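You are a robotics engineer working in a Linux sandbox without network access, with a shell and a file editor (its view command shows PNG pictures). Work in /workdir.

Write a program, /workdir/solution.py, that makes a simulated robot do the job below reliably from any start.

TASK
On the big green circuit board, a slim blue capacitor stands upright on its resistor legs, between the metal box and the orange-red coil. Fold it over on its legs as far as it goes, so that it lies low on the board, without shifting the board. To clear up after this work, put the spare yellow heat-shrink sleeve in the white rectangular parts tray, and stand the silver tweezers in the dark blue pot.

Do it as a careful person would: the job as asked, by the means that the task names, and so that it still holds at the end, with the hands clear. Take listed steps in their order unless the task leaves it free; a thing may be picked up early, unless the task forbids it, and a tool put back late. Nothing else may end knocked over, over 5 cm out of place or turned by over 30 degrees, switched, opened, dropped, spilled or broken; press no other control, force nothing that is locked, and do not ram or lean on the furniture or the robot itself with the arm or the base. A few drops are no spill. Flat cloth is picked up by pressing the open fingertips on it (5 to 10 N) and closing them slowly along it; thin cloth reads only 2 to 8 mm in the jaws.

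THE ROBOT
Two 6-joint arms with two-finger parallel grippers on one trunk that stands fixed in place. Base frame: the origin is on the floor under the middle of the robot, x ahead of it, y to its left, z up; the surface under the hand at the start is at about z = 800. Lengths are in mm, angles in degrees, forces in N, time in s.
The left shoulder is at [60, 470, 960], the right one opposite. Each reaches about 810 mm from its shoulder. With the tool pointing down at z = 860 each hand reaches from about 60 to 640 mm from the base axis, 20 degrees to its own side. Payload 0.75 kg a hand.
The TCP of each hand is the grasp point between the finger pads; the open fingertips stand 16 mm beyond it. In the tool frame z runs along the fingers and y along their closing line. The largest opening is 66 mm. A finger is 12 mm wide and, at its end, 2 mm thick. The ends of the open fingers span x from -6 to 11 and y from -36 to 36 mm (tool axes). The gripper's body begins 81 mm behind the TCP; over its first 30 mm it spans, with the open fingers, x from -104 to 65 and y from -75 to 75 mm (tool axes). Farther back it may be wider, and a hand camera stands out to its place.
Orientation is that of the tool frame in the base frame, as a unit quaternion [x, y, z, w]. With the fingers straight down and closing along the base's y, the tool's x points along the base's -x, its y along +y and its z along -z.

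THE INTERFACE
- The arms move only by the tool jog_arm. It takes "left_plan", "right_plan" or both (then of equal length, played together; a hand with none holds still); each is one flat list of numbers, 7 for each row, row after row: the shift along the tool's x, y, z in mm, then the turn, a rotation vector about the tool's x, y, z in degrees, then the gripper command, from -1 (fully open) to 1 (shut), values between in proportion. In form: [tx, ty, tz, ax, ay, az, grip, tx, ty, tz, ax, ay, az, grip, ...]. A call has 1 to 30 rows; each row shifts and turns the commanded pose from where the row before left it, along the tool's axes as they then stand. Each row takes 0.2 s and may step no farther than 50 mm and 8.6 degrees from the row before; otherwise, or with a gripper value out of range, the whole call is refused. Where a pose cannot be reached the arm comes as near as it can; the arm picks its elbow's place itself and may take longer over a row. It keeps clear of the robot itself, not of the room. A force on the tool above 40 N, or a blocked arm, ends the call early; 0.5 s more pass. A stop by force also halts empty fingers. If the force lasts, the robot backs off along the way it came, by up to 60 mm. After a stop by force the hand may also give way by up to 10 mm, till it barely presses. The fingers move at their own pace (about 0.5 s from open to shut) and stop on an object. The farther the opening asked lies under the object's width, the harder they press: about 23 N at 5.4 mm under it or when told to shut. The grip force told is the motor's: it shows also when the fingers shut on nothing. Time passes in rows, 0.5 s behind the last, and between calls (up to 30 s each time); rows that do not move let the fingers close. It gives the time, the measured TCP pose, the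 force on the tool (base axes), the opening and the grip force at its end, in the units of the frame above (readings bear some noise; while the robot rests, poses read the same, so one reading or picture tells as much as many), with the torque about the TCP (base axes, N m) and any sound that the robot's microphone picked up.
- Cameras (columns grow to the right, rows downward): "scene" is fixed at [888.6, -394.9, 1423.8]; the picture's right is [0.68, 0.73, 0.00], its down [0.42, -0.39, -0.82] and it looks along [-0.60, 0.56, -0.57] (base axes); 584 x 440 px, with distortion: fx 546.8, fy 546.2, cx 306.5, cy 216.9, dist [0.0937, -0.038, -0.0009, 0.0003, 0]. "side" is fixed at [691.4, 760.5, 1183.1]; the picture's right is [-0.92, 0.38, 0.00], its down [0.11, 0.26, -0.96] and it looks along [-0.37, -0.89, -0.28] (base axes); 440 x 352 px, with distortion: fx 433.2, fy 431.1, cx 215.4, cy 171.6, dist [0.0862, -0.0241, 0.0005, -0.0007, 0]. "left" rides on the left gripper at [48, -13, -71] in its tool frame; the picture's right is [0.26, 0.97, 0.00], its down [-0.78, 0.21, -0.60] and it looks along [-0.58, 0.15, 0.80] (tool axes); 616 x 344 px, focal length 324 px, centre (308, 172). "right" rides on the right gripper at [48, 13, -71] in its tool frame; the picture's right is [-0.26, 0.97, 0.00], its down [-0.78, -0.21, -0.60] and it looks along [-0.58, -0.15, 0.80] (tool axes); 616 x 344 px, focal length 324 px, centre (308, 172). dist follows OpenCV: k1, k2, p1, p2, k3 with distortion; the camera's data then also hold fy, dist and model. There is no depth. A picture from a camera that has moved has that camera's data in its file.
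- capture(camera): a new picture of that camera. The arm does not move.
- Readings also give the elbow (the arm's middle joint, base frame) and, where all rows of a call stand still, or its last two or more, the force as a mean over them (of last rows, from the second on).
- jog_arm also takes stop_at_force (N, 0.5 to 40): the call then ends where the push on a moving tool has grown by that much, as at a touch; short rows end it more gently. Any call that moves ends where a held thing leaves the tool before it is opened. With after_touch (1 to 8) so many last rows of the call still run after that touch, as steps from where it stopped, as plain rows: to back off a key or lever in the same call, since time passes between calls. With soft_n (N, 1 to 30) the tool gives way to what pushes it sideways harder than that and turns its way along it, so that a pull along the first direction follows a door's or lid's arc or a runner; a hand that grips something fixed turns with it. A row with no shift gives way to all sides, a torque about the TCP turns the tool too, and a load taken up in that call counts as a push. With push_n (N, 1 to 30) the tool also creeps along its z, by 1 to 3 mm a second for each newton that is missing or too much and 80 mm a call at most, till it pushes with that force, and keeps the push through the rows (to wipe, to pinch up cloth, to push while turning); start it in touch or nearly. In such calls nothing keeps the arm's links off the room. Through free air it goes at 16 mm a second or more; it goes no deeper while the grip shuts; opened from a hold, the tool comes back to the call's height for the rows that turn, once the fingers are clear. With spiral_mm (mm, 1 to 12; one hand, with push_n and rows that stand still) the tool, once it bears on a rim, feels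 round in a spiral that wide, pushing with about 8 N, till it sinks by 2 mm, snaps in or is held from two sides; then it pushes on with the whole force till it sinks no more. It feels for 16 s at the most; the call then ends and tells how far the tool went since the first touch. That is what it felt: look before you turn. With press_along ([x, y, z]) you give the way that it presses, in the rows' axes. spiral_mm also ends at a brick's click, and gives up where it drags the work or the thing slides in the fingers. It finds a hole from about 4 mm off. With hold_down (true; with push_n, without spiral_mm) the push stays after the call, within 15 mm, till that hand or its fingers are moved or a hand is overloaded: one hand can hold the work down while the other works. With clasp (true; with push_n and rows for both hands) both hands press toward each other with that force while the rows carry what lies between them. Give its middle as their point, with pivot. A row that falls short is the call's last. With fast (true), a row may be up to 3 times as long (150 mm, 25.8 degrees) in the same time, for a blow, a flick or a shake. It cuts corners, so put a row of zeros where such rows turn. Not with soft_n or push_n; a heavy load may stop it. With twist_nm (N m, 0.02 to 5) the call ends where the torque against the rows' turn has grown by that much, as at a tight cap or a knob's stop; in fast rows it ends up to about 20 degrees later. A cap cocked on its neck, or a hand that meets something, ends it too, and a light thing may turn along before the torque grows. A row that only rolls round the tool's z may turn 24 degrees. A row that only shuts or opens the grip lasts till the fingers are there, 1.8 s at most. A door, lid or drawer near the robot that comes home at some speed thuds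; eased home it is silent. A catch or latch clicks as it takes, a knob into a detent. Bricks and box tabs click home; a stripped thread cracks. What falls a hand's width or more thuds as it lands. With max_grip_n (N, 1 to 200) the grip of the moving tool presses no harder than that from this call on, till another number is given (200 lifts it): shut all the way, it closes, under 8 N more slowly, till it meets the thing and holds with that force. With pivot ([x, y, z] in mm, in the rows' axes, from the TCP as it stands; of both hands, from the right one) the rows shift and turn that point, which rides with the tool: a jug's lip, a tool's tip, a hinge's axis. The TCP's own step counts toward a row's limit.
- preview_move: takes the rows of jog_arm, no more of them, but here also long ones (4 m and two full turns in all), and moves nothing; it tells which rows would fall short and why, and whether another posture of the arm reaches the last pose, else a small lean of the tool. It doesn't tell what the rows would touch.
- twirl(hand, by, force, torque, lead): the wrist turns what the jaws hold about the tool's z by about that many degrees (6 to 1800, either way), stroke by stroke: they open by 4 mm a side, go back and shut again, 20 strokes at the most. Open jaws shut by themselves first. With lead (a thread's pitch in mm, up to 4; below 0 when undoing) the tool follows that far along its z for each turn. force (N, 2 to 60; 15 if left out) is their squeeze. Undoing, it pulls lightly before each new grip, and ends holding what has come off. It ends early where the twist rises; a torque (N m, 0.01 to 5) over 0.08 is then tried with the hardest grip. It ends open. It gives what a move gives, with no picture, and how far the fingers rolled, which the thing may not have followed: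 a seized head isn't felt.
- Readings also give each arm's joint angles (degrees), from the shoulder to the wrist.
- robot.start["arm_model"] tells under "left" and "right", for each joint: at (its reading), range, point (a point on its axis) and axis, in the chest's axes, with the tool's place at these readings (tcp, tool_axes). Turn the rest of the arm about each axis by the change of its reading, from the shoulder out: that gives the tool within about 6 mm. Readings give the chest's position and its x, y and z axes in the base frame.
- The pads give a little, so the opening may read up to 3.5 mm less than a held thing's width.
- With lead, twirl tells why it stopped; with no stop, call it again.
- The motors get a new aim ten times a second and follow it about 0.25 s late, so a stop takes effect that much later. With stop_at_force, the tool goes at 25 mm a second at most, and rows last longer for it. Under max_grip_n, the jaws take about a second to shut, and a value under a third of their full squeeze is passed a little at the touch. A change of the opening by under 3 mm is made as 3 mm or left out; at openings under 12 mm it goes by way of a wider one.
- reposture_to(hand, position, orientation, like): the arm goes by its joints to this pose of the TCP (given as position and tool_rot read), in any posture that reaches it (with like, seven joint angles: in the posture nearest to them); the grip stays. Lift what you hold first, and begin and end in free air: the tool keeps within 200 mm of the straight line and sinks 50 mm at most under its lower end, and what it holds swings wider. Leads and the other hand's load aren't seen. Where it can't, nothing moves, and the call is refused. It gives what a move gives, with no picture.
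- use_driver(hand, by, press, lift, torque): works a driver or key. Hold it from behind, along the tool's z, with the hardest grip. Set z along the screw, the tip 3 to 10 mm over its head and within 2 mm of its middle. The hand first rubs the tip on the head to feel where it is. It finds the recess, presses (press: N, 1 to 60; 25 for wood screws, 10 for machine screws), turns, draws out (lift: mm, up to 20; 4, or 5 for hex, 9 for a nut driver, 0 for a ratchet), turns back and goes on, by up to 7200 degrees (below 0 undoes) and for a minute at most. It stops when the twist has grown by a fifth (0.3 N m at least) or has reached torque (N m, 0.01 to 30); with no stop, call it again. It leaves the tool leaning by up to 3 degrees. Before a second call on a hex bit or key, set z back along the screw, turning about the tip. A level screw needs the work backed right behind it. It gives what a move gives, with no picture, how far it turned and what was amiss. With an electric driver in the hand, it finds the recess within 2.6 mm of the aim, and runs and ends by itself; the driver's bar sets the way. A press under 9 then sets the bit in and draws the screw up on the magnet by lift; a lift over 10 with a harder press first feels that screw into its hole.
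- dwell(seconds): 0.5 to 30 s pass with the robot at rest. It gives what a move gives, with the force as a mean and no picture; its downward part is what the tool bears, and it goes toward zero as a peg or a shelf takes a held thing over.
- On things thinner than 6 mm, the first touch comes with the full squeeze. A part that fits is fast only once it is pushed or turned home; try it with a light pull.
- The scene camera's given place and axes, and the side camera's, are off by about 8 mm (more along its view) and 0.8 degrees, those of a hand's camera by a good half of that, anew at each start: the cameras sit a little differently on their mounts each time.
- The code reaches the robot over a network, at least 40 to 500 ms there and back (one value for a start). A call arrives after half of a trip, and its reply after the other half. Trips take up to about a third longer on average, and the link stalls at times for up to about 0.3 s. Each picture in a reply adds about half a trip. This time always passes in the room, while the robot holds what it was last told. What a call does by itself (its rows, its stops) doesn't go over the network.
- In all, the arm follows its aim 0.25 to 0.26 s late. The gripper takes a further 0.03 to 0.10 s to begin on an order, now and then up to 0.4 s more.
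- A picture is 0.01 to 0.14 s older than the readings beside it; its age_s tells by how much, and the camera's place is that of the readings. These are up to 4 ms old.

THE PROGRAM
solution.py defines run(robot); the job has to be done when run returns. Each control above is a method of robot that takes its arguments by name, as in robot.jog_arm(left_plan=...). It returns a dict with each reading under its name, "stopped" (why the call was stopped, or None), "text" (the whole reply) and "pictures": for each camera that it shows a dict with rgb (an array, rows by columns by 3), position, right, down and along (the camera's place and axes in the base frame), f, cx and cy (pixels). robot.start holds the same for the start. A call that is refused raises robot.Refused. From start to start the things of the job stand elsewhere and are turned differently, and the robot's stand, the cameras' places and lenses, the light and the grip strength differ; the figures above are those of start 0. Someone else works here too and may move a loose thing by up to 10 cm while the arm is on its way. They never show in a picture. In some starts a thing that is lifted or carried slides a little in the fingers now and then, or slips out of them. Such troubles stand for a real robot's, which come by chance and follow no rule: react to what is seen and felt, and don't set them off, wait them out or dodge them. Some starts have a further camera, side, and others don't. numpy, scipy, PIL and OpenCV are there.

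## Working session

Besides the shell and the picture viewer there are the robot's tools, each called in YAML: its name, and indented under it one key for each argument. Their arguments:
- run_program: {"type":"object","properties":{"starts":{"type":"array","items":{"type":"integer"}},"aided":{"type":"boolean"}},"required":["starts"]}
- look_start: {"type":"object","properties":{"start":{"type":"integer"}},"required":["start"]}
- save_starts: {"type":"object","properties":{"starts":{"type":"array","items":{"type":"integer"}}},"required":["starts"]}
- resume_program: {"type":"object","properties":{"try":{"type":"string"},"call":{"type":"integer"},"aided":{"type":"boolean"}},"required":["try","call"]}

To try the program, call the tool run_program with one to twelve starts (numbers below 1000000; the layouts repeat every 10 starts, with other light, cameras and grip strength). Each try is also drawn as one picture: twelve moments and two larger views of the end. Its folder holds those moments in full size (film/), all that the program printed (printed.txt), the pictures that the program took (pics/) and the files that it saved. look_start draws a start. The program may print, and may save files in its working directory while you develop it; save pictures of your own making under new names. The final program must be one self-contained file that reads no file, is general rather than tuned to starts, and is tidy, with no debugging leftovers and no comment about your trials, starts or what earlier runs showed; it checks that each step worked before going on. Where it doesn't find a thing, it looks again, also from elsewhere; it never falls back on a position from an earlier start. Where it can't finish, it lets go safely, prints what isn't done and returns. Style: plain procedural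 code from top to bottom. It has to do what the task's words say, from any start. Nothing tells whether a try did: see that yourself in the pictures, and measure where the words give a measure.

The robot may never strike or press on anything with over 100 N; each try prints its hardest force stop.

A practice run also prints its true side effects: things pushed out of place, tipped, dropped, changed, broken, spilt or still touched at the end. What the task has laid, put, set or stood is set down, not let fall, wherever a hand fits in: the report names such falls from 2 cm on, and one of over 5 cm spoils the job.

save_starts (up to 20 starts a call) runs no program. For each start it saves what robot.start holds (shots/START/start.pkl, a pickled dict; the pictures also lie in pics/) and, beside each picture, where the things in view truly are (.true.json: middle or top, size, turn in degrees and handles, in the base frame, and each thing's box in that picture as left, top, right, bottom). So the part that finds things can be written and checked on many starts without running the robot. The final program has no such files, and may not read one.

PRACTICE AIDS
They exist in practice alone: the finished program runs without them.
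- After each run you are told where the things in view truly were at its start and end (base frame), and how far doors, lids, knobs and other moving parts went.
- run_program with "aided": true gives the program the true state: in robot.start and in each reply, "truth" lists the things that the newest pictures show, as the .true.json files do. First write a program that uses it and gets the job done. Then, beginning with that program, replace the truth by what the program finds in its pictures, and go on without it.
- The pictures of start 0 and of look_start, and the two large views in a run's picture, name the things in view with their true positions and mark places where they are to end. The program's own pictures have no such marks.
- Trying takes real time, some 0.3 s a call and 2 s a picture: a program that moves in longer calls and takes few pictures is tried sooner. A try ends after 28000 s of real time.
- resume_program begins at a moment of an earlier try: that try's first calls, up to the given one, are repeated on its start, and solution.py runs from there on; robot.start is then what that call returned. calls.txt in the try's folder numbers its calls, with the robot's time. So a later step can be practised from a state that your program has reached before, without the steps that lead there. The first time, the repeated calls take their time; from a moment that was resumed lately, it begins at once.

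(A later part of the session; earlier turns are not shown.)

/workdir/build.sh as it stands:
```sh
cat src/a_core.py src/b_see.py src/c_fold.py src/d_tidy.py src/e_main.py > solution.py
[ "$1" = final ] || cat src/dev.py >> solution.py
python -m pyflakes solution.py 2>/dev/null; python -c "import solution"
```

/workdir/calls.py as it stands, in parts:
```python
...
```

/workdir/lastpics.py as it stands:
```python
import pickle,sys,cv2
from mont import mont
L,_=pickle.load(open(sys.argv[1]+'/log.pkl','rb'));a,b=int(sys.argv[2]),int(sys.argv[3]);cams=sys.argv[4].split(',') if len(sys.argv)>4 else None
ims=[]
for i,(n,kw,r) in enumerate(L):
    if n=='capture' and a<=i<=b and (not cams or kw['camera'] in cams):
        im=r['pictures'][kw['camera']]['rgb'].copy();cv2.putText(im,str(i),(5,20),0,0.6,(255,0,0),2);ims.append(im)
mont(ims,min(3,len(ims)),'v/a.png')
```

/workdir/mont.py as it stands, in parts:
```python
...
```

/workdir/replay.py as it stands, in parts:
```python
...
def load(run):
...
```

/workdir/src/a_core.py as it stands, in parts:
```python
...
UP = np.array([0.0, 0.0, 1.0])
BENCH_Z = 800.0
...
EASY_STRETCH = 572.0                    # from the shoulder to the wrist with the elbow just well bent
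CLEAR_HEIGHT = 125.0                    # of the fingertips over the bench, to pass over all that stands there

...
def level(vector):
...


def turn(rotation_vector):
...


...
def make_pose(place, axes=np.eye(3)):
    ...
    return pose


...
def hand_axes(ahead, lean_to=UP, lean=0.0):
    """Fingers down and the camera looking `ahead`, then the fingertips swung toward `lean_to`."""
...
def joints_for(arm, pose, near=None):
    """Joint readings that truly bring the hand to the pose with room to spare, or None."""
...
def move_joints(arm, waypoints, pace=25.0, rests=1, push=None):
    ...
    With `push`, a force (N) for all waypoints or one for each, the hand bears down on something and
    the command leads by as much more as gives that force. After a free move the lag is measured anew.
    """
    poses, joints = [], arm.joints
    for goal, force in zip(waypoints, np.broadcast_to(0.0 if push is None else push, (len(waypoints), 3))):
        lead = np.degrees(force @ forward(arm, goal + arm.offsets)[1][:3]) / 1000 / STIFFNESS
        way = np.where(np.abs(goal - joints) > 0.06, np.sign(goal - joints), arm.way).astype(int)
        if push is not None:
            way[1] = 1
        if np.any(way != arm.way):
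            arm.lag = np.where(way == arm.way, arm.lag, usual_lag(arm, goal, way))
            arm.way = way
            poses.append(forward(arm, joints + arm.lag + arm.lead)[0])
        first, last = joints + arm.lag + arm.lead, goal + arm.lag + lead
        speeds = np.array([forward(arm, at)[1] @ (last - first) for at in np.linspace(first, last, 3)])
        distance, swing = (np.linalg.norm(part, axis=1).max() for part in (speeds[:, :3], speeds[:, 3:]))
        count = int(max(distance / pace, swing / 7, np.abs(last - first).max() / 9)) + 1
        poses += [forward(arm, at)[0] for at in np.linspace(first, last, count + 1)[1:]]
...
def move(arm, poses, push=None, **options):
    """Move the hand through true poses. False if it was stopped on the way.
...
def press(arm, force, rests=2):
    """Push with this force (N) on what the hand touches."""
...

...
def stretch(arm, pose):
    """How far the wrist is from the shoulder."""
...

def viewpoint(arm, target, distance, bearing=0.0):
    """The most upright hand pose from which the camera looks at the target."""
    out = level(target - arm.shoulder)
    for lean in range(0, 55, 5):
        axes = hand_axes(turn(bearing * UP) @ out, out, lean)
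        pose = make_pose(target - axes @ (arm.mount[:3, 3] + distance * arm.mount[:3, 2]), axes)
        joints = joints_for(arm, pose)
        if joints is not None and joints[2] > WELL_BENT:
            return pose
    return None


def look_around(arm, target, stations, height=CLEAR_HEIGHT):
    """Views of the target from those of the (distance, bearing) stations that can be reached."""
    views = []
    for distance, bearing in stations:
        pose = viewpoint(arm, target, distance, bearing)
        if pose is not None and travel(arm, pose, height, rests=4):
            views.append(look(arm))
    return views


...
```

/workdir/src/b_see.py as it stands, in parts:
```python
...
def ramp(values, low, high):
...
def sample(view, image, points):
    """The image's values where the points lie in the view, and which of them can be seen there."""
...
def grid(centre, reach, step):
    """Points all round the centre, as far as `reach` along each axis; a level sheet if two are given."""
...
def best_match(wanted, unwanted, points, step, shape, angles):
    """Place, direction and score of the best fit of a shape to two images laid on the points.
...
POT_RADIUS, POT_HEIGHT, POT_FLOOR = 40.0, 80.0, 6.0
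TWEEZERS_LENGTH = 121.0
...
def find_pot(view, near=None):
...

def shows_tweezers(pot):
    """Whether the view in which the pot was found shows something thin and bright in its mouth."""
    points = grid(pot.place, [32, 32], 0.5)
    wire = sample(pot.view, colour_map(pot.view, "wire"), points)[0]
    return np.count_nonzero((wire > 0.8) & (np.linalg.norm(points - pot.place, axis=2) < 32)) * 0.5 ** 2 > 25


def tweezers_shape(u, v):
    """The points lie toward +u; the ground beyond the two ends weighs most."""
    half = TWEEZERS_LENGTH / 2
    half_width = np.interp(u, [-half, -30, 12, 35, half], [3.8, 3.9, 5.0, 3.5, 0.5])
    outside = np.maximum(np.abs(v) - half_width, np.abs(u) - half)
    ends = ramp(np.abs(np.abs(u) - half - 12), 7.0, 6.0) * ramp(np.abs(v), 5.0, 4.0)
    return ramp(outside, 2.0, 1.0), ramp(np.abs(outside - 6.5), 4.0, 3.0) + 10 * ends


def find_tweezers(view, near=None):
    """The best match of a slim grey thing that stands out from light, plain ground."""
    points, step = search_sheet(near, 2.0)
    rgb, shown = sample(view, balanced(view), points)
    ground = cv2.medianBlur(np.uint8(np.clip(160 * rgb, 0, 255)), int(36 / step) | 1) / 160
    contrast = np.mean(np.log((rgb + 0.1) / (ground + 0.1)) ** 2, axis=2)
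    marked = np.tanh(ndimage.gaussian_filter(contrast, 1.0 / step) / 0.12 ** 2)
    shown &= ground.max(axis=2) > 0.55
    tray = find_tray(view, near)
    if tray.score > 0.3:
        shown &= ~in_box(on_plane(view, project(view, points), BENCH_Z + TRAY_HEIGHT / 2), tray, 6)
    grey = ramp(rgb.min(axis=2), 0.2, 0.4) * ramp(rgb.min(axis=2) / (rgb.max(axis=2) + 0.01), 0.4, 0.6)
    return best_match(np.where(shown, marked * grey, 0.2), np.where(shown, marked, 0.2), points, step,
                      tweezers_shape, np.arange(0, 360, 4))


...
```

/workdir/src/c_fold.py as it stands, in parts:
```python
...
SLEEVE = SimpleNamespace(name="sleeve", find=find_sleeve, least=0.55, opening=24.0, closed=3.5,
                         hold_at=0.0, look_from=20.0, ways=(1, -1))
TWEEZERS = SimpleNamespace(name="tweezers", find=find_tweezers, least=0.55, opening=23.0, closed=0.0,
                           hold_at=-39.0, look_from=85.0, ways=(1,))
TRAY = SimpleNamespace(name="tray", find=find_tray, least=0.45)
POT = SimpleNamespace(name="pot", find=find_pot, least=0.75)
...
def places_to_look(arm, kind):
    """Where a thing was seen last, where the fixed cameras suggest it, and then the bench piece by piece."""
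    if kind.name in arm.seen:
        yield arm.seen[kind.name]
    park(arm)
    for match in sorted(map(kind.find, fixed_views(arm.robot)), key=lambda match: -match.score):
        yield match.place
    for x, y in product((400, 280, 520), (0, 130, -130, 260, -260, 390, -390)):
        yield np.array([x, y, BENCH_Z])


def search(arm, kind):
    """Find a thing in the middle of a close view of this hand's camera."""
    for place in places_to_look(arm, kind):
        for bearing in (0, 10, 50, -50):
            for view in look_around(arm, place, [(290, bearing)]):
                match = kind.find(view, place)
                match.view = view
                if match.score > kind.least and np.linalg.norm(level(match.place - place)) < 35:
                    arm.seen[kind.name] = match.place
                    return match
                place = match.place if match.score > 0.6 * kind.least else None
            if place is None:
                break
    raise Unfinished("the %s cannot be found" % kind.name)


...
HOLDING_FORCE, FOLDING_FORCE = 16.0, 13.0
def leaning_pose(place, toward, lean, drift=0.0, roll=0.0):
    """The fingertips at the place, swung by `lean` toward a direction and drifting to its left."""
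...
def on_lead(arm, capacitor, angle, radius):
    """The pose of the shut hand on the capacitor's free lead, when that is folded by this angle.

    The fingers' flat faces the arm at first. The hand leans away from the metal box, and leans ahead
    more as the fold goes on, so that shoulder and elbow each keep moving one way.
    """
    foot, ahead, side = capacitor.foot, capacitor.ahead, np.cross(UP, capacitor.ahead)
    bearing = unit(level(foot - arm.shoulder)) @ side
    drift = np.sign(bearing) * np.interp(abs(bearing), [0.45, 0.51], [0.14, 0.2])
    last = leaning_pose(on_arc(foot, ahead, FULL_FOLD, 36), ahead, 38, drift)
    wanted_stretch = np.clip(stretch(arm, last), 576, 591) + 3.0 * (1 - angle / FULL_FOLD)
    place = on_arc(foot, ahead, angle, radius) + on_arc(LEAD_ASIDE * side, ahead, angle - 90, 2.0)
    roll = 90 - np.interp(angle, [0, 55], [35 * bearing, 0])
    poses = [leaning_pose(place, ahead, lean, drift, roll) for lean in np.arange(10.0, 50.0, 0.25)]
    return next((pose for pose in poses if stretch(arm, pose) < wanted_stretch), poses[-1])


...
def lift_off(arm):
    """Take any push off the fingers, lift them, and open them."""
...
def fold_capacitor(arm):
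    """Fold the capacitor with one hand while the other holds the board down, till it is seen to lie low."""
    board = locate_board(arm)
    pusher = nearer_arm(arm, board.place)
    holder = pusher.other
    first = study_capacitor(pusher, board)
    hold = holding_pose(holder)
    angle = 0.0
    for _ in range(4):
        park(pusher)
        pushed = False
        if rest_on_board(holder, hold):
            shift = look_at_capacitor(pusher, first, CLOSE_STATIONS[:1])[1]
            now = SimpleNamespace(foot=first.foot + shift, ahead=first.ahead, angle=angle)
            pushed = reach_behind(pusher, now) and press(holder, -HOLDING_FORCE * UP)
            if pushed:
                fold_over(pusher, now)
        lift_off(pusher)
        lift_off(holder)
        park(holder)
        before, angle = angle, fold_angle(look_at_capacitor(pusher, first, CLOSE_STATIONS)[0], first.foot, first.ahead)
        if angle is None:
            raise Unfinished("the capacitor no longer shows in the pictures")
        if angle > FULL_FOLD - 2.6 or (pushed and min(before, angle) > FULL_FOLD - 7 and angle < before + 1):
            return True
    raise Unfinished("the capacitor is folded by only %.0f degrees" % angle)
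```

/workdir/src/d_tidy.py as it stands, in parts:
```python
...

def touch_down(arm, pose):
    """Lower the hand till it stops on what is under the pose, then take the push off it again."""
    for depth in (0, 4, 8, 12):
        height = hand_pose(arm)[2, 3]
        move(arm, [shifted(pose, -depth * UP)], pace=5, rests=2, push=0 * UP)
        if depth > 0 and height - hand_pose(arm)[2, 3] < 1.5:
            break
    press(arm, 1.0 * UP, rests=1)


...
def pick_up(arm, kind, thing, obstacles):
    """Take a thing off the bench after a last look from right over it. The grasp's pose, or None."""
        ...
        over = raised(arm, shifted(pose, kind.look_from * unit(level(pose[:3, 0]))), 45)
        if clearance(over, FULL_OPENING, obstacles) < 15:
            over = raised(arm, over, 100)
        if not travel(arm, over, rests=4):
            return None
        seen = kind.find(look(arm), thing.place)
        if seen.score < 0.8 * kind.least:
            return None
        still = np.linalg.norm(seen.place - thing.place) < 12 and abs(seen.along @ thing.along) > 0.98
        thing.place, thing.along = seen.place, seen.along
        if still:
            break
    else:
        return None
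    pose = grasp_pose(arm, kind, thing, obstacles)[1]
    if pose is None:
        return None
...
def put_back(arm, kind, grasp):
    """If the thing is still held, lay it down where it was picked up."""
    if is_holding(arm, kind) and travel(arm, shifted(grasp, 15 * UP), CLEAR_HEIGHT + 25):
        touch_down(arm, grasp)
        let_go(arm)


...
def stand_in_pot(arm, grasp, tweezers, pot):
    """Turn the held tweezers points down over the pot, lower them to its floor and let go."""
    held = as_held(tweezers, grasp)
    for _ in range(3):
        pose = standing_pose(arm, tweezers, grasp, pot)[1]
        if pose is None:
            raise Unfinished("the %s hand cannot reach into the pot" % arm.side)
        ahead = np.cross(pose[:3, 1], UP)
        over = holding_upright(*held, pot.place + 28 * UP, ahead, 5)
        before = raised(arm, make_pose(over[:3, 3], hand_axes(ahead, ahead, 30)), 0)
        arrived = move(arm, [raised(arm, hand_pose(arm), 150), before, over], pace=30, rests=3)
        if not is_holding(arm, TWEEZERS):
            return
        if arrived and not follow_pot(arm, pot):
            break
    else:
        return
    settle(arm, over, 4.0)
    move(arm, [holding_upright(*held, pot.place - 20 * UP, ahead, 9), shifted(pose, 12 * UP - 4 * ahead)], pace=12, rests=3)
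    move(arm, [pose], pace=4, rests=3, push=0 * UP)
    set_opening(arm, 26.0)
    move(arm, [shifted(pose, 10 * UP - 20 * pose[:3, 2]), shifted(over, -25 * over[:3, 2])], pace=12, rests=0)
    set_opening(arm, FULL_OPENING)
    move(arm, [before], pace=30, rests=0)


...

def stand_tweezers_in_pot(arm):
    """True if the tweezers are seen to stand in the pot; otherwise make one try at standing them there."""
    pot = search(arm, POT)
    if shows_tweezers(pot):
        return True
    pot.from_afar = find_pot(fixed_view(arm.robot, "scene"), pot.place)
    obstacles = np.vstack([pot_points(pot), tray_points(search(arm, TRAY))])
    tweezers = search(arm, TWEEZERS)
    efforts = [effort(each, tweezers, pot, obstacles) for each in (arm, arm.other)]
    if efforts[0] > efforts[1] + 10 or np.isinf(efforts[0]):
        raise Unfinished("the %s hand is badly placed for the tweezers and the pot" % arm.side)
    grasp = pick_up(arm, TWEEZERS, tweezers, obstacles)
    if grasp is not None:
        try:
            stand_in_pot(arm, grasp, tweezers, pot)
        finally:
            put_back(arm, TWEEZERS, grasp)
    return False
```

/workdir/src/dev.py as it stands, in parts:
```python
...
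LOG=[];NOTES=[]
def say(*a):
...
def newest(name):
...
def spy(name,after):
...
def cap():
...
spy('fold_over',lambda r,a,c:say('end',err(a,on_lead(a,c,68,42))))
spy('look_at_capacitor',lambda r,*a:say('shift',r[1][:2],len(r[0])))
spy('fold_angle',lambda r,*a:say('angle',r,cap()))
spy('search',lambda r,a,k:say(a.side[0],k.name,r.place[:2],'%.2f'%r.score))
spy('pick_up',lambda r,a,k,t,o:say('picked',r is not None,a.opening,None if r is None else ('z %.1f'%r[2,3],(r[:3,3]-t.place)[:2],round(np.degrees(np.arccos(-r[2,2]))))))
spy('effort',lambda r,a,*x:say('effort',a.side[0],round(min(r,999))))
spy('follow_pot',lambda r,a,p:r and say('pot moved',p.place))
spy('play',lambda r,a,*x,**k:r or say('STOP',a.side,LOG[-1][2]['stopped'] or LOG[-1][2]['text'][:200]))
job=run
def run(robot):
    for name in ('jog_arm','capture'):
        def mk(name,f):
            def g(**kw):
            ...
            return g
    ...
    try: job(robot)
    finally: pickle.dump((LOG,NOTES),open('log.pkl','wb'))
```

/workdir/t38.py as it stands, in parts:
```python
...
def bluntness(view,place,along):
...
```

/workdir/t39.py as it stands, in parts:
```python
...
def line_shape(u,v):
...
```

```bash
cd /workdir && python - <<'E'
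def sub(p,*pairs):
    s=open(p).read()
    for a,b in pairs:
        assert s.count(a)==1,(p,a,s.count(a))
        s=s.replace(a,b)
    open(p,'w').write(s)
open('sub.py','w').write('''def sub(p,*pairs):
    s=open(p).read()
    for a,b in pairs:
        assert s.count(a)==1,(p,a,s.count(a))
        s=s.replace(a,b)
    open(p,'w').write(s)
''')
sub('src/a_core.py',
("            way[1] = 1\n","            way[1:3] = 1\n"),
("CLEAR_HEIGHT = 125.0","CLEAR_HEIGHT = 140.0"),
('''def viewpoint(arm, target, distance, bearing=0.0):
    """The most upright hand pose from which the camera looks at the target."""
    out = level(target - arm.shoulder)
    for lean in range(0, 55, 5):
        axes = hand_axes(turn(bearing * UP) @ out, out, lean)
        pose = make_pose(target - axes @ (arm.mount[:3, 3] + distance * arm.mount[:3, 2]), axes)
        joints = joints_for(arm, pose)
''','''def viewpoint(arm, target, distance, bearing, height):
    """The most upright hand pose from which the camera looks at the target, not much under this height."""
    out = level(target - arm.shoulder)
    for farther, lean in product((1.0, 1.15, 1.3), range(0, 40, 5)):
        axes = hand_axes(turn(bearing * UP) @ out, out, lean)
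        pose = make_pose(target - axes @ (arm.mount[:3, 3] + farther * distance * arm.mount[:3, 2]), axes)
        joints = joints_for(arm, pose) if pose[2, 3] > BENCH_Z + height - 15 else None
'''),
("viewpoint(arm, target, distance, bearing)\n        if pose","viewpoint(arm, target, distance, bearing, height)\n        if pose"))
s=open('src/b_see.py').read()
a=s.index('def shows_tweezers');b=s.index('def tweezers_shape')
s=s[:a]+'''def line_shape(u, v):
    line = ramp(np.maximum(np.abs(u) - 11, np.abs(v)), 1.5, 0.5)
    return line, line


def shows_tweezers_in(view, pot):
    """Whether a thin straight thing shows in the pot's mouth."""
    points = grid(pot.place, [45, 45], 1.0)
    light = sample(view, np.log(view.rgb[..., 0] + 30.0), points)[0]
    marked = np.abs(ndimage.gaussian_filter(light, 0.8) - ndimage.median_filter(light, 15)).clip(0, 0.3)
    marked *= np.linalg.norm(points - pot.place, axis=2) < POT_RADIUS - 8
    return best_match(marked, 0 * marked, points, 1.0, line_shape, np.arange(0, 180, 8)).score > 0.2


'''+s[b:]
open('src/b_see.py','w').write(s)
sub('src/b_see.py',
('''def find_tweezers(view, near=None):''','''def bluntness(view, place, along):
    """How abruptly the tweezers end on this side of their middle."""
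    points = place + grid([TWEEZERS_LENGTH / 2, 0, 0], [10, 3], 0.5) @ np.array([along, np.cross(UP, along), UP])
    profile = np.median(np.log(sample(view, view.rgb, points)[0] + 20), axis=1)
    return np.linalg.norm(profile[6:] - profile[:-6], axis=1).max()


def find_tweezers(view, near=None):'''),
('''    return best_match(np.where(shown, marked * grey, 0.2), np.where(shown, marked, 0.2), points, step,
                      tweezers_shape, np.arange(0, 360, 4))
''','''    images = np.where(shown, marked * grey, 0.2), np.where(shown, marked, 0.2)
    match = best_match(*images, points, step, tweezers_shape, np.arange(0, 360, 4))
    if bluntness(view, match.place, match.along) > bluntness(view, match.place, -match.along):
        return best_match(*images, points, step, tweezers_shape, match.angle + np.array([178, 182]))
    return match
'''))
sub('src/c_fold.py',
('''    poses = [leaning_pose(place, ahead, lean, drift, roll) for lean in np.arange(10.0, 50.0, 0.25)]
    return next((pose for pose in poses if stretch(arm, pose) < wanted_stretch), poses[-1])
''','''    leans = np.arange(50.0, 9.0, -2.0)
    stretches = [stretch(arm, leaning_pose(place, ahead, lean, drift, roll)) for lean in leans]
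    return leaning_pose(place, ahead, np.interp(wanted_stretch, stretches, leans), drift, roll)
'''),
("and press(holder, -HOLDING_FORCE * UP)","and any(press(holder, -HOLDING_FORCE * UP) for _ in range(3))"),
('name="tweezers", find=find_tweezers, least=0.55','name="tweezers", find=find_tweezers, least=0.65'),
('''    for x, y in product((400, 280, 520), (0, 130, -130, 260, -260, 390, -390)):
        yield np.array([x, y, BENCH_Z])
''','''    for x, y in product((370, 520), (0, 150, 300, -150, 450)):
        yield np.array([x, y * np.sign(arm.shoulder[1]), BENCH_Z])
'''),
('''    for place in places_to_look(arm, kind):
        for bearing in (0, 10, 50, -50):
            for view in look_around(arm, place, [(290, bearing)]):
                match = kind.find(view, place)
                match.view = view
                if match.score > kind.least and np.linalg.norm(level(match.place - place)) < 35:
                    arm.seen[kind.name] = match.place
                    return match
                place = match.place if match.score > 0.6 * kind.least else None
            if place is None:
                break
''','''    for guess in places_to_look(arm, kind):
        place = guess
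        for bearing in (0, 10, 50, -50):
            for view in look_around(arm, place, [(290, bearing)]):
                match = kind.find(view, place)
                match.view = view
                if match.score > kind.least and np.linalg.norm(level(match.place - place)) < 35:
                    arm.seen[kind.name] = match.place
                    return match
                place = match.place if match.score > 0.7 * kind.least else None
            if place is None or np.linalg.norm(level(place - guess)) > 180:
                break
'''))
sub('src/d_tidy.py',
("[2, 3] < 1.5:","[2, 3] < 2.0:"),
("< 12 and abs(seen.along @ thing.along) > 0.98","< 12 and max(np.multiply(kind.ways, seen.along @ thing.along)) > 0.98"),
("    move(arm, [pose], pace=4, rests=3, push=0 * UP)\n","    touch_down(arm, pose)\n"),
("CLEAR_HEIGHT + 25","CLEAR_HEIGHT"),
('''def stand_tweezers_in_pot(arm):
    """True if the tweezers are seen to stand in the pot; otherwise make one try at standing them there."""
    pot = search(arm, POT)
    if shows_tweezers(pot):
        return True
''','''def tweezers_stand_in_pot(arm):
    """Look into the pot, from up to three sides."""
    pot = search(arm, POT)
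    return shows_tweezers_in(pot.view, pot) or any(
        shows_tweezers_in(view, find_pot(view, pot.place))
        for bearing in (50, -50) for view in look_around(arm, pot.place, [(290, bearing)]))


def stand_tweezers_in_pot(arm):
    """Make one try at standing the tweezers in the pot. True if they are then seen to stand there."""
    pot = search(arm, POT)
'''),
('''    grasp = pick_up(arm, TWEEZERS, tweezers, obstacles)
    if grasp is not None:
        try:
            stand_in_pot(arm, grasp, tweezers, pot)
        finally:
            put_back(arm, TWEEZERS, grasp)
    return False
''','''    grasp = pick_up(arm, TWEEZERS, tweezers, obstacles)
    if grasp is None:
        return False
    try:
        stand_in_pot(arm, grasp, tweezers, pot)
    finally:
        put_back(arm, TWEEZERS, grasp)
    lift_off(arm)
    return tweezers_stand_in_pot(arm)
'''))
sub('src/dev.py',
("or LOG[-1][2]['text'][:200]))","or [l[:110] for l in LOG[-1][2]['text'].split('\\n') if 'reach' in l]))"),
("LOG[-1][2]['stopped'] or [","(LOG[-1][2]['stopped'] or '')[:70] or ["),
("spy('search',lambda r,a,k:say(a.side[0],k.name,r.place[:2],'%.2f'%r.score))","""spy('search',lambda r,a,k:NOTES.append((len(LOG),a.side[0],k.name,r.place[:2],r.score)))
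def tilt():
    t=newest('curved'); return t and (t['centre'],t['tilt'])
spy('shows_tweezers_in',lambda r,*a:say('in pot',r,tilt()))
SEEN=[]
def record(kind):
    f=kind.find
    def g(view,near=None):
        m=f(view,near)
        if view.arm is not None: SEEN.append((kind.name,len(LOG)-1,view.arm.side,view.pose.copy(),near,m.place,m.along,m.score))
        return m
    kind.find=g
for kind in (SLEEVE,TWEEZERS,TRAY,POT): record(kind)"""),
("pickle.dump((LOG,NOTES),open('log.pkl','wb'))","pickle.dump((LOG,NOTES),open('log.pkl','wb'));pickle.dump(SEEN,open('seen.pkl','wb'))"),
("spy('look_at_capacitor',lambda r,*a:say('shift',r[1][:2],len(r[0])))\n",""),
("spy('fold_angle',lambda r,*a:say('angle',r,cap()))","spy('fold_angle',lambda r,*a:len(LOG)>30 and say('angle',r,cap()))"),
("spy('effort',lambda r,a,*x:say('effort',a.side[0],round(min(r,999))))\n",""))
E
sh build.sh
```

```text
(no output)
```

run_program:
  starts: [2,5,6,7]
  aided: true

```text
start 2: the program ran to its end; ended at 456 s after 170 calls; force stops 0; side effects: none; picture: runs/022_start2/film.png
truly, at the start (base frame, mm): upright blue capacitor middle [663.0, 111.0, 824.0], turned to -0.0 degrees (shut 0.0, open 68.0); wide heat-shrink sleeve middle [410.0, 220.0, 803.0], turned -90.0 degrees; white parts tray top [380.0, 100.0, 803.0], turned -90.0 degrees; curved tweezers middle [403.0, -45.0, 801.0], turned 18.0 degrees; tool pot middle [406.0, -245.0, 840.0], turned -177.0 degrees; cement resistor middle [362.0, 100.0, 806.0], turned -96.0 degrees; one-amp ceramic fuse middle [416.0, 116.0, 806.0], turned -90.0 degrees; cement resistor middle [386.0, 100.0, 806.0], turned -82.0 degrees; white parts tray middle [380.0, 100.0, 807.0], turned -90.0 degrees; tweezers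 leaf middle [404.0, -45.0, 805.0], turned to 5.0 degrees (shut 5.0, open 0.0); two-amp ceramic fuse middle [410.0, 86.0, 806.0], turned -70.0 degrees; fine heat-shrink sleeve middle [510.0, -52.0, 803.0], turned -15.0 degrees; thin heat-shrink sleeve middle [516.0, -82.0, 803.0], turned -125.0 degrees; flux brush middle [559.0, 345.0, 807.0], turned -28.0 degrees; wide heat-shrink sleeve middle [534.0, -122.0, 805.0], turned -80.0 degrees; thin heat-shrink sleeve middle [538.0, -52.0, 803.0], turned -70.0 degrees
truly, at the end (base frame, mm): upright blue capacitor middle [679.0, 110.0, 813.0], turned to 68.0 degrees (shut 0.0, open 68.0); wide heat-shrink sleeve middle [341.0, 87.0, 806.0], turned -172.0 degrees; white parts tray top [377.0, 99.0, 803.0], turned -90.0 degrees; curved tweezers middle [413.0, -235.0, 851.0], turned 61.0 degrees; tool pot middle [407.0, -243.0, 840.0], turned -177.0 degrees; tweezers leaf middle [413.0, -238.0, 853.0], turned to 5.0 degrees (shut 5.0, open 0.0); iron cord middle [599.0, -450.0, 806.0]; test cartridge middle [546.0, -290.0, 809.0], turned -90.0 degrees; block battery middle [593.0, -616.0, 808.0], turned 105.0 degrees; flux brush middle [559.0, 345.0, 807.0], turned -28.0 degrees; red test lead middle [546.0, -738.0, 806.0]; wand cable middle [648.0, 539.0, 807.0]; solvent dish middle [650.0, 385.0, 815.0], turned -90.0 degrees; soldering iron middle [722.0, -470.0, 840.0], turned -90.0 degrees; block battery middle [668.0, -585.0, 808.0], turned 80.0 degrees; video upgrade board middle [618.0, -250.0, 804.0], turned -90.0 degrees
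truly, parts that move: upright blue capacitor turns from 0 (shut) to 68 (open) degrees: -0 at the start, -0 to 68 on the way, 68 at the end; tweezers leaf turns from 5 (shut) to 0 (open) degrees: 5 at the start, 4.3 to 5 on the way, 5 at the end; phase trimmer wheel turns from -130 (shut) to 130 (open) degrees: -0 at the start, -0 to -0 on the way, 0 at the end; hue trimmer wheel turns from -130 (shut) to 130 (open) degrees: -0 at the start, -0 to -0 on the way, 0 at the end; board power switch slides from 0 (shut) to 6 (open) mm: 0 at the start, 0 to 0 on the way, 0 at the end; channel switch slides from 0 (shut) to 5 (open) mm: 0 at the start, 0 to 0 on the way, 0 at the end; reset button slides from 0 (shut) to 2 (open) mm: -0 at the start, -0 to -0 on the way, -0 at the end
retry the right hand has no room to hold the board
55 angle 1.5 (-0.0, [663.0, 107.0])
76 rest True [-1.5  0.8  1.1]
84 behind True [0.3 0.2 4. ]
86 end [-8.4 -4.6 -6.4]
98 angle 70.0 (68.0, [662.0, 106.0])
Done: fold the capacitor over
118 picked True 6.7 ('z 797.9', array([ 0.6, -0.6]), 0)
Done: put the sleeve in the tray
retry the left hand is badly placed for the tweezers and the pot
157 picked True 7.2 ('z 798.6', array([34.8, 11.7]), 1)
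170 in pot True ([413.0, -235.0, 851.0], 57)
Done: stand the tweezers in the pot

start 5: the program ran to its end; ended at 292 s after 127 calls; force stops 0; side effects: none; picture: runs/022_start5/film.png
truly, at the start (base frame, mm): upright blue capacitor middle [663.0, 161.0, 824.0], turned to -0.0 degrees (shut 0.0, open 68.0); wide heat-shrink sleeve middle [410.0, 270.0, 803.0], turned -90.0 degrees; white parts tray top [380.0, 150.0, 803.0], turned -90.0 degrees; curved tweezers middle [361.0, -8.0, 801.0], turned 171.0 degrees; tool pot middle [328.0, -119.0, 840.0], turned -137.0 degrees; tweezers leaf middle [362.0, -8.0, 805.0], turned to 5.0 degrees (shut 5.0, open 0.0); cement resistor middle [362.0, 150.0, 806.0], turned -96.0 degrees; cement resistor middle [386.0, 150.0, 806.0], turned -82.0 degrees; white parts tray middle [380.0, 150.0, 807.0], turned -90.0 degrees; one-amp ceramic fuse middle [416.0, 166.0, 806.0], turned -90.0 degrees; two-amp ceramic fuse middle [410.0, 136.0, 806.0], turned -70.0 degrees; thin heat-shrink sleeve middle [516.0, -32.0, 803.0], turned -125.0 degrees; wide heat-shrink sleeve middle [534.0, -72.0, 805.0], turned -80.0 degrees; thin heat-shrink sleeve middle [538.0, -2.0, 803.0], turned -70.0 degrees; flux brush middle [559.0, 395.0, 807.0], turned -28.0 degrees; video chip middle [609.0, 172.0, 811.0], turned -90.0 degrees
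truly, at the end (base frame, mm): upright blue capacitor middle [680.0, 160.0, 813.0], turned to 68.0 degrees (shut 0.0, open 68.0); wide heat-shrink sleeve middle [342.0, 165.0, 806.0], turned 164.0 degrees; white parts tray top [378.0, 150.0, 803.0], turned -90.0 degrees; curved tweezers middle [330.0, -129.0, 851.0], turned -78.0 degrees; tool pot middle [328.0, -119.0, 840.0], turned -137.0 degrees; flux brush middle [559.0, 395.0, 807.0], turned -28.0 degrees; block battery middle [593.0, -565.0, 808.0], turned 105.0 degrees; iron cord middle [599.0, -400.0, 806.0]; red test lead middle [547.0, -688.0, 806.0]; one-amp ceramic fuse middle [415.0, 166.0, 806.0], turned -90.0 degrees; cement resistor middle [361.0, 150.0, 806.0], turned -95.0 degrees; tweezers leaf middle [327.0, -126.0, 853.0], turned to 5.0 degrees (shut 5.0, open 0.0); cement resistor middle [385.0, 150.0, 806.0], turned -81.0 degrees; white parts tray middle [378.0, 150.0, 807.0], turned -90.0 degrees; test cartridge middle [546.0, -240.0, 809.0], turned -90.0 degrees; solvent dish middle [650.0, 435.0, 815.0], turned -90.0 degrees
truly, parts that move: upright blue capacitor turns from 0 (shut) to 68 (open) degrees: -0 at the start, -0 to 68 on the way, 68 at the end; tweezers leaf turns from 5 (shut) to 0 (open) degrees: 5 at the start, 4.6 to 5 on the way, 5 at the end; phase trimmer wheel turns from -130 (shut) to 130 (open) degrees: -0 at the start, -0 to -0 on the way, 0 at the end; hue trimmer wheel turns from -130 (shut) to 130 (open) degrees: -0 at the start, -0 to -0 on the way, 0 at the end; channel switch slides from 0 (shut) to 5 (open) mm: 0 at the start, 0 to 0 on the way, 0 at the end; board power switch slides from 0 (shut) to 6 (open) mm: 0 at the start, 0 to 0 on the way, 0 at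 the end; reset button slides from 0 (shut) to 2 (open) mm: -0 at the start, -0 to -0 on the way, -0 at the end
40 rest True [0.4 0.5 2.8]
47 behind True [ 1.8 -0.1  0.2]
49 end [-5.4 -1.5 -5.6]
60 angle 67.5 (68.0, [662.0, 157.0])
Done: fold the capacitor over
80 picked True 6.2 ('z 797.7', array([0.2, 2.8]), 0)
Done: put the sleeve in the tray
112 picked True 7.4 ('z 795.0', array([-36.5,   8.4]), 1)
127 in pot True ([330.0, -129.0, 851.0], 54)
Done: stand the tweezers in the pot

start 6: the program ran to its end; ended at 730 s after 298 calls; force stops 0; side effects: none; picture: runs/022_start6/film.png
truly, at the start (base frame, mm): upright blue capacitor middle [663.0, 161.0, 824.0], turned to -0.0 degrees (shut 0.0, open 68.0); wide heat-shrink sleeve middle [410.0, 270.0, 803.0], turned -90.0 degrees; white parts tray top [380.0, 150.0, 803.0], turned -90.0 degrees; curved tweezers middle [347.0, -11.0, 801.0], turned -104.0 degrees; tool pot middle [388.0, -204.0, 840.0], turned 53.0 degrees; tweezers leaf middle [347.0, -11.0, 805.0], turned to 5.0 degrees (shut 5.0, open 0.0); cement resistor middle [362.0, 150.0, 806.0], turned -96.0 degrees; one-amp ceramic fuse middle [416.0, 166.0, 806.0], turned -90.0 degrees; cement resistor middle [386.0, 150.0, 806.0], turned -82.0 degrees; white parts tray middle [380.0, 150.0, 807.0], turned -90.0 degrees; two-amp ceramic fuse middle [410.0, 136.0, 806.0], turned -70.0 degrees; fine heat-shrink sleeve middle [510.0, -2.0, 803.0], turned -15.0 degrees; wide heat-shrink sleeve middle [534.0, -72.0, 805.0], turned -80.0 degrees; thin heat-shrink sleeve middle [538.0, -2.0, 803.0], turned -70.0 degrees; flux brush middle [559.0, 395.0, 807.0], turned -28.0 degrees; video chip middle [609.0, 172.0, 811.0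], turned -90.0 degrees
truly, at the end (base frame, mm): upright blue capacitor middle [680.0, 160.0, 813.0], turned to 68.0 degrees (shut 0.0, open 68.0); wide heat-shrink sleeve middle [346.0, 166.0, 806.0], turned 160.0 degrees; white parts tray top [377.0, 151.0, 803.0], turned -90.0 degrees; curved tweezers middle [389.0, -197.0, 853.0], turned 71.0 degrees; tool pot middle [388.0, -204.0, 840.0], turned 53.0 degrees; tweezers leaf middle [391.0, -194.0, 850.0], turned to 5.0 degrees (shut 5.0, open 0.0); flux brush middle [559.0, 395.0, 807.0], turned -28.0 degrees; iron cord middle [599.0, -400.0, 806.0]; block battery middle [593.0, -566.0, 808.0], turned 105.0 degrees; red test lead middle [546.0, -688.0, 806.0]; test cartridge middle [546.0, -240.0, 809.0], turned -90.0 degrees; one-amp ceramic fuse middle [414.0, 167.0, 806.0], turned -90.0 degrees; cement resistor middle [361.0, 150.0, 806.0], turned -95.0 degrees; cement resistor middle [383.0, 150.0, 806.0], turned -82.0 degrees; white parts tray middle [377.0, 151.0, 807.0], turned -90.0 degrees; solvent dish middle [650.0, 435.0, 815.0], turned -90.0 degrees
truly, parts that move: upright blue capacitor turns from 0 (shut) to 68 (open) degrees: -0 at the start, -0 to 68 on the way, 68 at the end; tweezers leaf turns from 5 (shut) to 0 (open) degrees: 5 at the start, 4.4 to 5 on the way, 5 at the end; phase trimmer wheel turns from -130 (shut) to 130 (open) degrees: -0 at the start, -0 to -0 on the way, -0 at the end; hue trimmer wheel turns from -130 (shut) to 130 (open) degrees: -0 at the start, -0 to -0 on the way, -0 at the end; channel switch slides from 0 (shut) to 5 (open) mm: 0 at the start, 0 to 0 on the way, 0 at the end; board power switch slides from 0 (shut) to 6 (open) mm: 0 at the start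, 0 to 0 on the way, 0 at the end; reset button slides from 0 (shut) to 2 (open) mm: -0 at the start, -0 to -0 on the way, -0 at the end
retry the board is no longer where it was
57 angle 1.5 (-0.0, [663.0, 157.0])
76 rest True [1.7 0.1 4.6]
83 behind True [0.7 0.7 0.7]
85 end [-7.3 -2.7 -5.1]
96 angle 68.0 (68.0, [663.0, 156.0])
Done: fold the capacitor over
115 picked True 6.3 ('z 799.9', array([ 1.3, -0.3]), 0)
Done: put the sleeve in the tray
retry the left hand is badly placed for the tweezers and the pot
154 picked True 7.0 ('z 801.5', array([-14.4, -36.4]), 0)
156 STOP right stopped in row 12 (right hand): the held thing left the tool; the comm
159 in pot False ([355.0, -3.0, 805.0], 90)
161 in pot False ([355.0, -3.0, 805.0], 90)
163 in pot False ([355.0, -3.0, 805.0], 90)
178 picked False 65.9 None
194 picked False 65.9 None
210 picked False 65.9 None
228 picked False 1.5 None
246 picked True 7.0 ('z 803.3', array([40.1, 11. ]), 13)
248 STOP right stopped in row 11 (right hand): the held thing left the tool; the comm
251 in pot False ([442.0, -109.0, 806.0], 175)
253 in pot False ([442.0, -109.0, 806.0], 175)
255 in pot False ([442.0, -109.0, 806.0], 175)
285 picked True 7.4 ('z 800.8', array([39.1, -5.7]), 0)
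298 in pot True ([389.0, -197.0, 853.0], 133)
Done: stand the tweezers in the pot

start 7: the program ran to its end; ended at 477 s after 178 calls; force stops 0; side effects: none; picture: runs/022_start7/film.png
truly, at the start (base frame, mm): upright blue capacitor middle [663.0, 111.0, 824.0], turned to -0.0 degrees (shut 0.0, open 68.0); wide heat-shrink sleeve middle [410.0, 220.0, 803.0], turned -90.0 degrees; white parts tray top [380.0, 100.0, 803.0], turned -90.0 degrees; curved tweezers middle [299.0, 35.0, 801.0], turned 91.0 degrees; tool pot middle [348.0, -247.0, 840.0], turned 53.0 degrees; cement resistor middle [362.0, 100.0, 806.0], turned -96.0 degrees; cement resistor middle [386.0, 100.0, 806.0], turned -82.0 degrees; white parts tray middle [380.0, 100.0, 807.0], turned -90.0 degrees; one-amp ceramic fuse middle [416.0, 116.0, 806.0], turned -90.0 degrees; two-amp ceramic fuse middle [410.0, 86.0, 806.0], turned -70.0 degrees; tweezers leaf middle [299.0, 35.0, 805.0], turned to 5.0 degrees (shut 5.0, open 0.0); video chip middle [609.0, 122.0, 811.0], turned -90.0 degrees; wide heat-shrink sleeve middle [534.0, -122.0, 805.0], turned -80.0 degrees; flux brush middle [559.0, 345.0, 807.0], turned -28.0 degrees; thin heat-shrink sleeve middle [538.0, -52.0, 803.0], turned -70.0 degrees; phase trimmer wheel middle [636.0, 50.0, 810.0], turned to -0.0 degrees (shut -130.0, open 130.0)
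truly, at the end (base frame, mm): upright blue capacitor middle [679.0, 110.0, 813.0], turned to 68.0 degrees (shut 0.0, open 68.0); wide heat-shrink sleeve middle [345.0, 116.0, 806.0], turned 169.0 degrees; white parts tray top [377.0, 101.0, 803.0], turned -90.0 degrees; curved tweezers middle [354.0, -218.0, 862.0], turned -102.0 degrees; tool pot middle [348.0, -246.0, 840.0], turned 53.0 degrees; tweezers leaf middle [353.0, -221.0, 863.0], turned to 5.0 degrees (shut 5.0, open 0.0); iron cord middle [599.0, -450.0, 806.0]; test cartridge middle [546.0, -290.0, 809.0], turned -90.0 degrees; flux brush middle [559.0, 345.0, 807.0], turned -28.0 degrees; block battery middle [593.0, -616.0, 808.0], turned 105.0 degrees; wand cable middle [648.0, 539.0, 807.0]; solvent dish middle [650.0, 385.0, 815.0], turned -90.0 degrees; red test lead middle [546.0, -738.0, 806.0]; soldering iron middle [722.0, -470.0, 840.0], turned -90.0 degrees; block battery middle [668.0, -585.0, 808.0], turned 80.0 degrees; video upgrade board middle [618.0, -250.0, 804.0], turned -90.0 degrees
truly, parts that move: upright blue capacitor turns from 0 (shut) to 68 (open) degrees: -0 at the start, -0 to 68 on the way, 68 at the end; tweezers leaf turns from 5 (shut) to 0 (open) degrees: 5 at the start, 4.5 to 5 on the way, 5 at the end; phase trimmer wheel turns from -130 (shut) to 130 (open) degrees: -0 at the start, -0 to -0 on the way, -0 at the end; hue trimmer wheel turns from -130 (shut) to 130 (open) degrees: -0 at the start, -0 to -0 on the way, -0 at the end; board power switch slides from 0 (shut) to 6 (open) mm: 0 at the start, 0 to 0 on the way, 0 at the end; reset button slides from 0 (shut) to 2 (open) mm: -0 at the start, -0 to -0 on the way, -0 at the end; channel switch slides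 from 0 (shut) to 5 (open) mm: 0 at the start, 0 to 0 on the way, 0 at the end
40 rest True [1.3 0.1 2.1]
48 behind True [-0.1 -0.1  2.9]
50 end [-7.6 -3.9 -5.2]
62 angle 69.0 (68.0, [662.0, 106.0])
Done: fold the capacitor over
81 picked True 6.3 ('z 799.9', array([ 0.7, -0.5]), 0)
Done: put the sleeve in the tray
retry the left hand is badly placed for the tweezers and the pot
120 picked True 7.3 ('z 801.1', array([-1.2, 39.8]), 12)
126 STOP right stopped in row 5 (right hand): the held thing left the tool; the comma
127 STOP right ["right hand out of reach, approached as far as the arm can: row 15 (row 15: the arm would meet the robot's body"]
128 STOP right ["right hand out of reach, approached as far as the arm can: row 1 (row 1: the arm would meet the robot's body; "]
129 STOP right ["right hand out of reach, approached as far as the arm can: row 1 (row 1: the arm would meet the robot's body; "]
131 STOP right ["right hand out of reach, approached as far as the arm can: row 1 (row 1: the arm would meet the robot's body; "]
135 in pot False ([256.0, 16.0, 801.0], 0)
137 in pot False ([256.0, 16.0, 801.0], 0)
139 in pot False ([256.0, 16.0, 801.0], 0)
160 picked True 6.3 ('z 799.6', array([-39.7,   3.3]), 0)
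178 in pot True ([354.0, -218.0, 862.0], 72)
Done: stand the tweezers in the pot
```

```bash
cd /workdir && python calls.py runs/022_start6 147 157 | cut -c1-130; echo; python calls.py runs/022_start6 240 249 | cut -c1-130; echo;  python calls.py runs/022_start7 116 133 | cut -c1-130; python - <<'E'
import pickle,numpy as np
np.set_printoptions(precision=2,suppress=True)
for s in pickle.load(open('runs/022_start6/seen.pkl','rb')):
    if s[0]=='tweezers': print(s[1],s[2],s[5][:2].round(),s[6][:2],round(s[7],2))
L,_=pickle.load(open('runs/022_start6/log.pkl','rb'));print(L[155][2]['text'][:300], [l for l in L[155][2]['text'].split('\n') if 'sound' in l or 'heard' in l])
E
python lastpics.py runs/022_start6 170 228 right
```

```text
147 336.4 r 3 [348.2, 11.7, 860.6] [ 57.6  49.3  50.5   4.4  80.4 165.2] F [-11.5, -16.9, 1.3] op 23.3 0.2  
148 339.4 r 12 [336.0, -51.8, 830.2] [ 55.2  37.5  78.7   3.9  63.3 162.3] F [1.8, 4.0, 6.1] op 23.3 0.1  
149 341.2 r 6 [335.4, -53.6, 819.2] [ 55.   38.2  79.8   4.4  61.6 161.9] F [-1.8, -2.6, 6.9] op 23.3 0.1  
150 342.8 r 5 [335.5, -53.5, 819.2] [ 55.   38.2  79.8   4.4  61.6 162. ] F [0.7, -0.2, 12.0] op 23.3 0.0  
151 343.8 r 2 [335.5, -53.5, 819.3] [ 55.   38.1  79.8   4.4  61.6 162. ] F [8.9, 11.6, 7.9] op 23.3 0.0  
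152 345.2 r 3 [331.4, -51.9, 819.6] [ 55.3  38.   80.    4.7  61.6 162. ] F [5.9, 11.2, 8.1] op 7.4 32.9  
153 347.0 r 6 [331.3, -51.5, 847.1] [ 55.4  35.7  78.3   4.4  65.7 162.1] F [-1.0, -2.7, -7.9] op 7.0 33.1  
154 353.7 r 30 [352.9, -97.8, 1001.3] [ 51.6   1.  109.2   1.2  30.4  38.2] F [2.5, 1.1, 8.3] op 7.0 33.2  
155 357.1 r 23 [377.3, -71.7, 1026.0] [ 58.7   3.9 121.7  46.  -26.3  -6. ] F [-3.1, -4.1, -2.3] op 0.0 24.5 stopped in row 12 (ri
156 358.7 r 3 [377.6, -71.7, 1027.0] [ 58.7   4.  121.7  45.5 -26.6  -5.9] F [-0.2, -2.2, 2.3] op 65.9 0.2  
157 363.9 r 23 [255.1, -259.3, 1053.9] [ 44.  -13.9 106.3   4.5  87.3   7.4] F [0.2, 1.0, -8.5] op 65.9 0.1  

240 585.2 r 12 [383.2, 30.1, 826.0] [58.5 52.6 51.2 -4.4 67.8 46.9] F [0.6, 2.8, 5.0] op 22.9 0.0  
241 586.8 r 5 [383.6, 29.6, 819.5] [58.6 52.7 52.4 -4.9 66.1 47.1] F [9.4, 15.5, 12.7] op 22.6 0.0  
242 588.2 r 4 [383.7, 29.6, 819.4] [58.6 52.4 53.1 -5.  65.4 47.2] F [8.3, 15.2, 14.2] op 22.2 0.1  
243 589.2 r 2 [383.7, 29.4, 819.5] [58.7 52.3 53.3 -5.3 65.2 47.2] F [9.8, 16.7, 10.8] op 22.6 0.1  
244 590.6 r 3 [384.0, 30.3, 819.6] [58.6 52.2 53.4 -5.2 64.9 47.2] F [5.6, 10.4, 6.7] op 7.0 32.9  
245 592.4 r 6 [383.9, 29.7, 844.7] [58.6 50.8 51.3 -5.1 68.9 46.4] F [5.8, 9.2, -6.4] op 7.0 32.7  
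246 599.1 r 30 [370.2, -47.6, 1005.0] [ 56.8   7.  119.1  28.2 -17.5  12.4] F [2.3, 1.1, 6.2] op 7.0 33.0  
247 602.3 r 16 [398.3, -182.0, 1004.4] [ 62.7  12.4 130.4  62.7 -71.9 -21. ] F [-1.8, -2.6, -1.3] op 0.0 25.9 stopped in row 11 (r
248 603.9 r 3 [398.0, -180.9, 1004.9] [ 62.8  12.4 130.4  62.4 -71.9 -20.8] F [-0.4, 0.9, 1.6] op 65.9 0.0  
249 610.5 r 30 [255.3, -259.0, 1050.1] [ 44.  -13.4 106.6   4.7  87.2   7.2] F [0.5, 1.4, -8.4] op 65.9 0.1  

116 309.8 r 4 [300.5, 74.5, 817.7] [ 64.7  51.3  55.7   4.8  62.4 -31.5] F [2.6, 2.3, 12.1] op 23.1 0.0  
117 311.1 r 2 [300.7, 74.5, 817.7] [ 64.7  51.3  55.8   5.   62.3 -31.5] F [6.7, 12.2, 9.3] op 22.8 0.1  
118 312.9 r 3 [301.0, 74.4, 817.7] [ 64.7  51.3  55.7   4.9  62.4 -31.8] F [-5.8, -14.3, 1.9] op 7.3 33.1  
119 315.0 r 6 [301.6, 72.6, 845.7] [ 64.6  49.3  53.9   4.4  66.7 -31.5] F [0.4, 0.3, -9.8] op 7.3 32.8  
120 321.9 r 30 [329.1, -152.0, 988.9] [ 55.4  -1.9 110.4 -15.8  48.4  65.4] F [0.7, 0.9, 6.7] op 7.3 33.0  
121 328.8 r 30 [360.2, -207.7, 1011.4] [ 70.8  15.4 127.1  81.1 -89.1 -30.7] F [1.1, 2.1, 4.8] op 7.3 32.9  
122 330.7 r 5 [343.4, -240.4, 1013.5] [ 71.8  16.7 127.9  87.9 -98.2 -37.6] F [2.4, 0.4, 4.9] op 7.3 33.2  
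124 338.4 r 30 [259.5, -22.7, 882.4] [ 71.5  18.9 128.4  26.2 -32.5  27.1] F [0.0, 1.9, 5.0] op 7.0 33.0  
125 340.9 r 30 [233.2, -26.4, 853.1] [ 71.3  19.2 128.5  16.8 -22.5  36.5] F [2.3, -0.5, 2.1] op 0.0 25.3 stopped in row 5 (right 
126 344.8 r 30 [209.0, -48.9, 816.4] [ 70.9  19.8 128.8   4.4 -10.3  50. ] F [-0.2, -3.1, 4.7] op 0.0 24.9  ["right hand out of re
127 346.0 r 30 [209.0, -48.9, 816.4] [ 70.9  19.8 128.8   4.4 -10.2  50. ] F [-0.2, -2.6, 4.3] op 0.0 25.7  ["right hand out of re
128 347.1 r 3 [209.0, -48.9, 816.4] [ 70.9  19.8 128.7   4.5 -10.1  50. ] F [-0.5, -1.6, 4.8] op 0.0 25.7  ["right hand out of rea
129 348.8 r 3 [205.5, -41.7, 824.1] [ 71.4  19.3 128.3   2.2 -10.4  52.5] F [-4.3, 3.0, 8.5] op 24.5 0.0  
130 349.9 r 30 [205.6, -41.7, 824.0] [ 71.4  19.3 128.2   2.9 -10.4  52.1] F [-1.3, -0.4, 6.5] op 24.1 0.2  ["right hand out of re
131 351.8 r 3 [200.6, -32.0, 835.4] [ 72.4  18.4 127.6   1.9 -10.9  53.1] F [-4.6, 6.7, 13.9] op 63.0 0.0  
132 356.3 r 18 [354.9, -248.5, 1014.8] [ 52.9  -3.  107.9 -32.5  71.4  80.9] F [1.3, 0.4, -8.7] op 66.1 0.1  
133 360.8 r 18 [235.0, -301.0, 1039.6] [ 45.7 -21.6 115.7  -2.1  86.2   6.1] F [8.0, 9.0, 2.7] op 66.1 0.1  
135 left [348. -11.] [0.26 0.96] 0.9
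143 right [358. -19.] [0.29 0.96] 0.85
146 right [356. -22.] [0.28 0.96] 0.71
169 right [367. -14.] [-0.99  0.13] 0.84
171 right [376. -16.] [ 0.99 -0.13] 0.74
174 right [364. -14.] [-0.99  0.13] 0.81
177 right [377. -16.] [ 0.99 -0.12] 0.74
185 right [366. -13.] [-0.99  0.14] 0.84
187 right [377. -16.] [ 0.99 -0.12] 0.74
190 right [364. -13.] [-0.99  0.15] 0.82
193 right [376. -16.] [ 0.99 -0.12] 0.73
201 right [367. -13.] [-0.99  0.14] 0.84
203 right [376. -16.] [ 0.99 -0.12] 0.74
206 right [363. -13.] [-0.99  0.15] 0.81
209 right [376. -16.] [ 0.99 -0.12] 0.76
217 right [366. -13.] [-0.99  0.14] 0.84
219 right [367. -15.] [-0.99  0.1 ] 0.72
236 right [354.  12.] [-0.97 -0.24] 0.83
238 right [356.  12.] [-0.96 -0.26] 0.74
261 right [393.  99.] [ 1.   -0.03] 0.34
266 right [ 555. -349.] [0.99 0.12] 0.47
268 right [ 553. -350.] [1.   0.09] 0.52
270 right [ 556. -350.] [0.99 0.1 ] 0.5
272 right [ 595. -453.] [-0.89  0.46] 0.5
274 right [ 451. -122.] [-0.98  0.21] 0.71
276 right [ 450. -120.] [-0.98  0.19] 0.63
time: 357.1
left_position: [319.9, 470.4, 1060.8]
left_tool_rot: [0.02, 1.0, -0.005, 0.006]
left_contact_force: [-2.2, 0.7, -2.4]
left_moment: [-0.07, -0.21, -0.05]
left_opening: 65.9
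left_grasp_force: 0.1
left_joint angles: [-0.5, -19.2, 0.0, 109.7, 0.5, 88.9, -2.9]
left_elbow: [17.7, 470.0, 1262.7 ['heard: thud']
```

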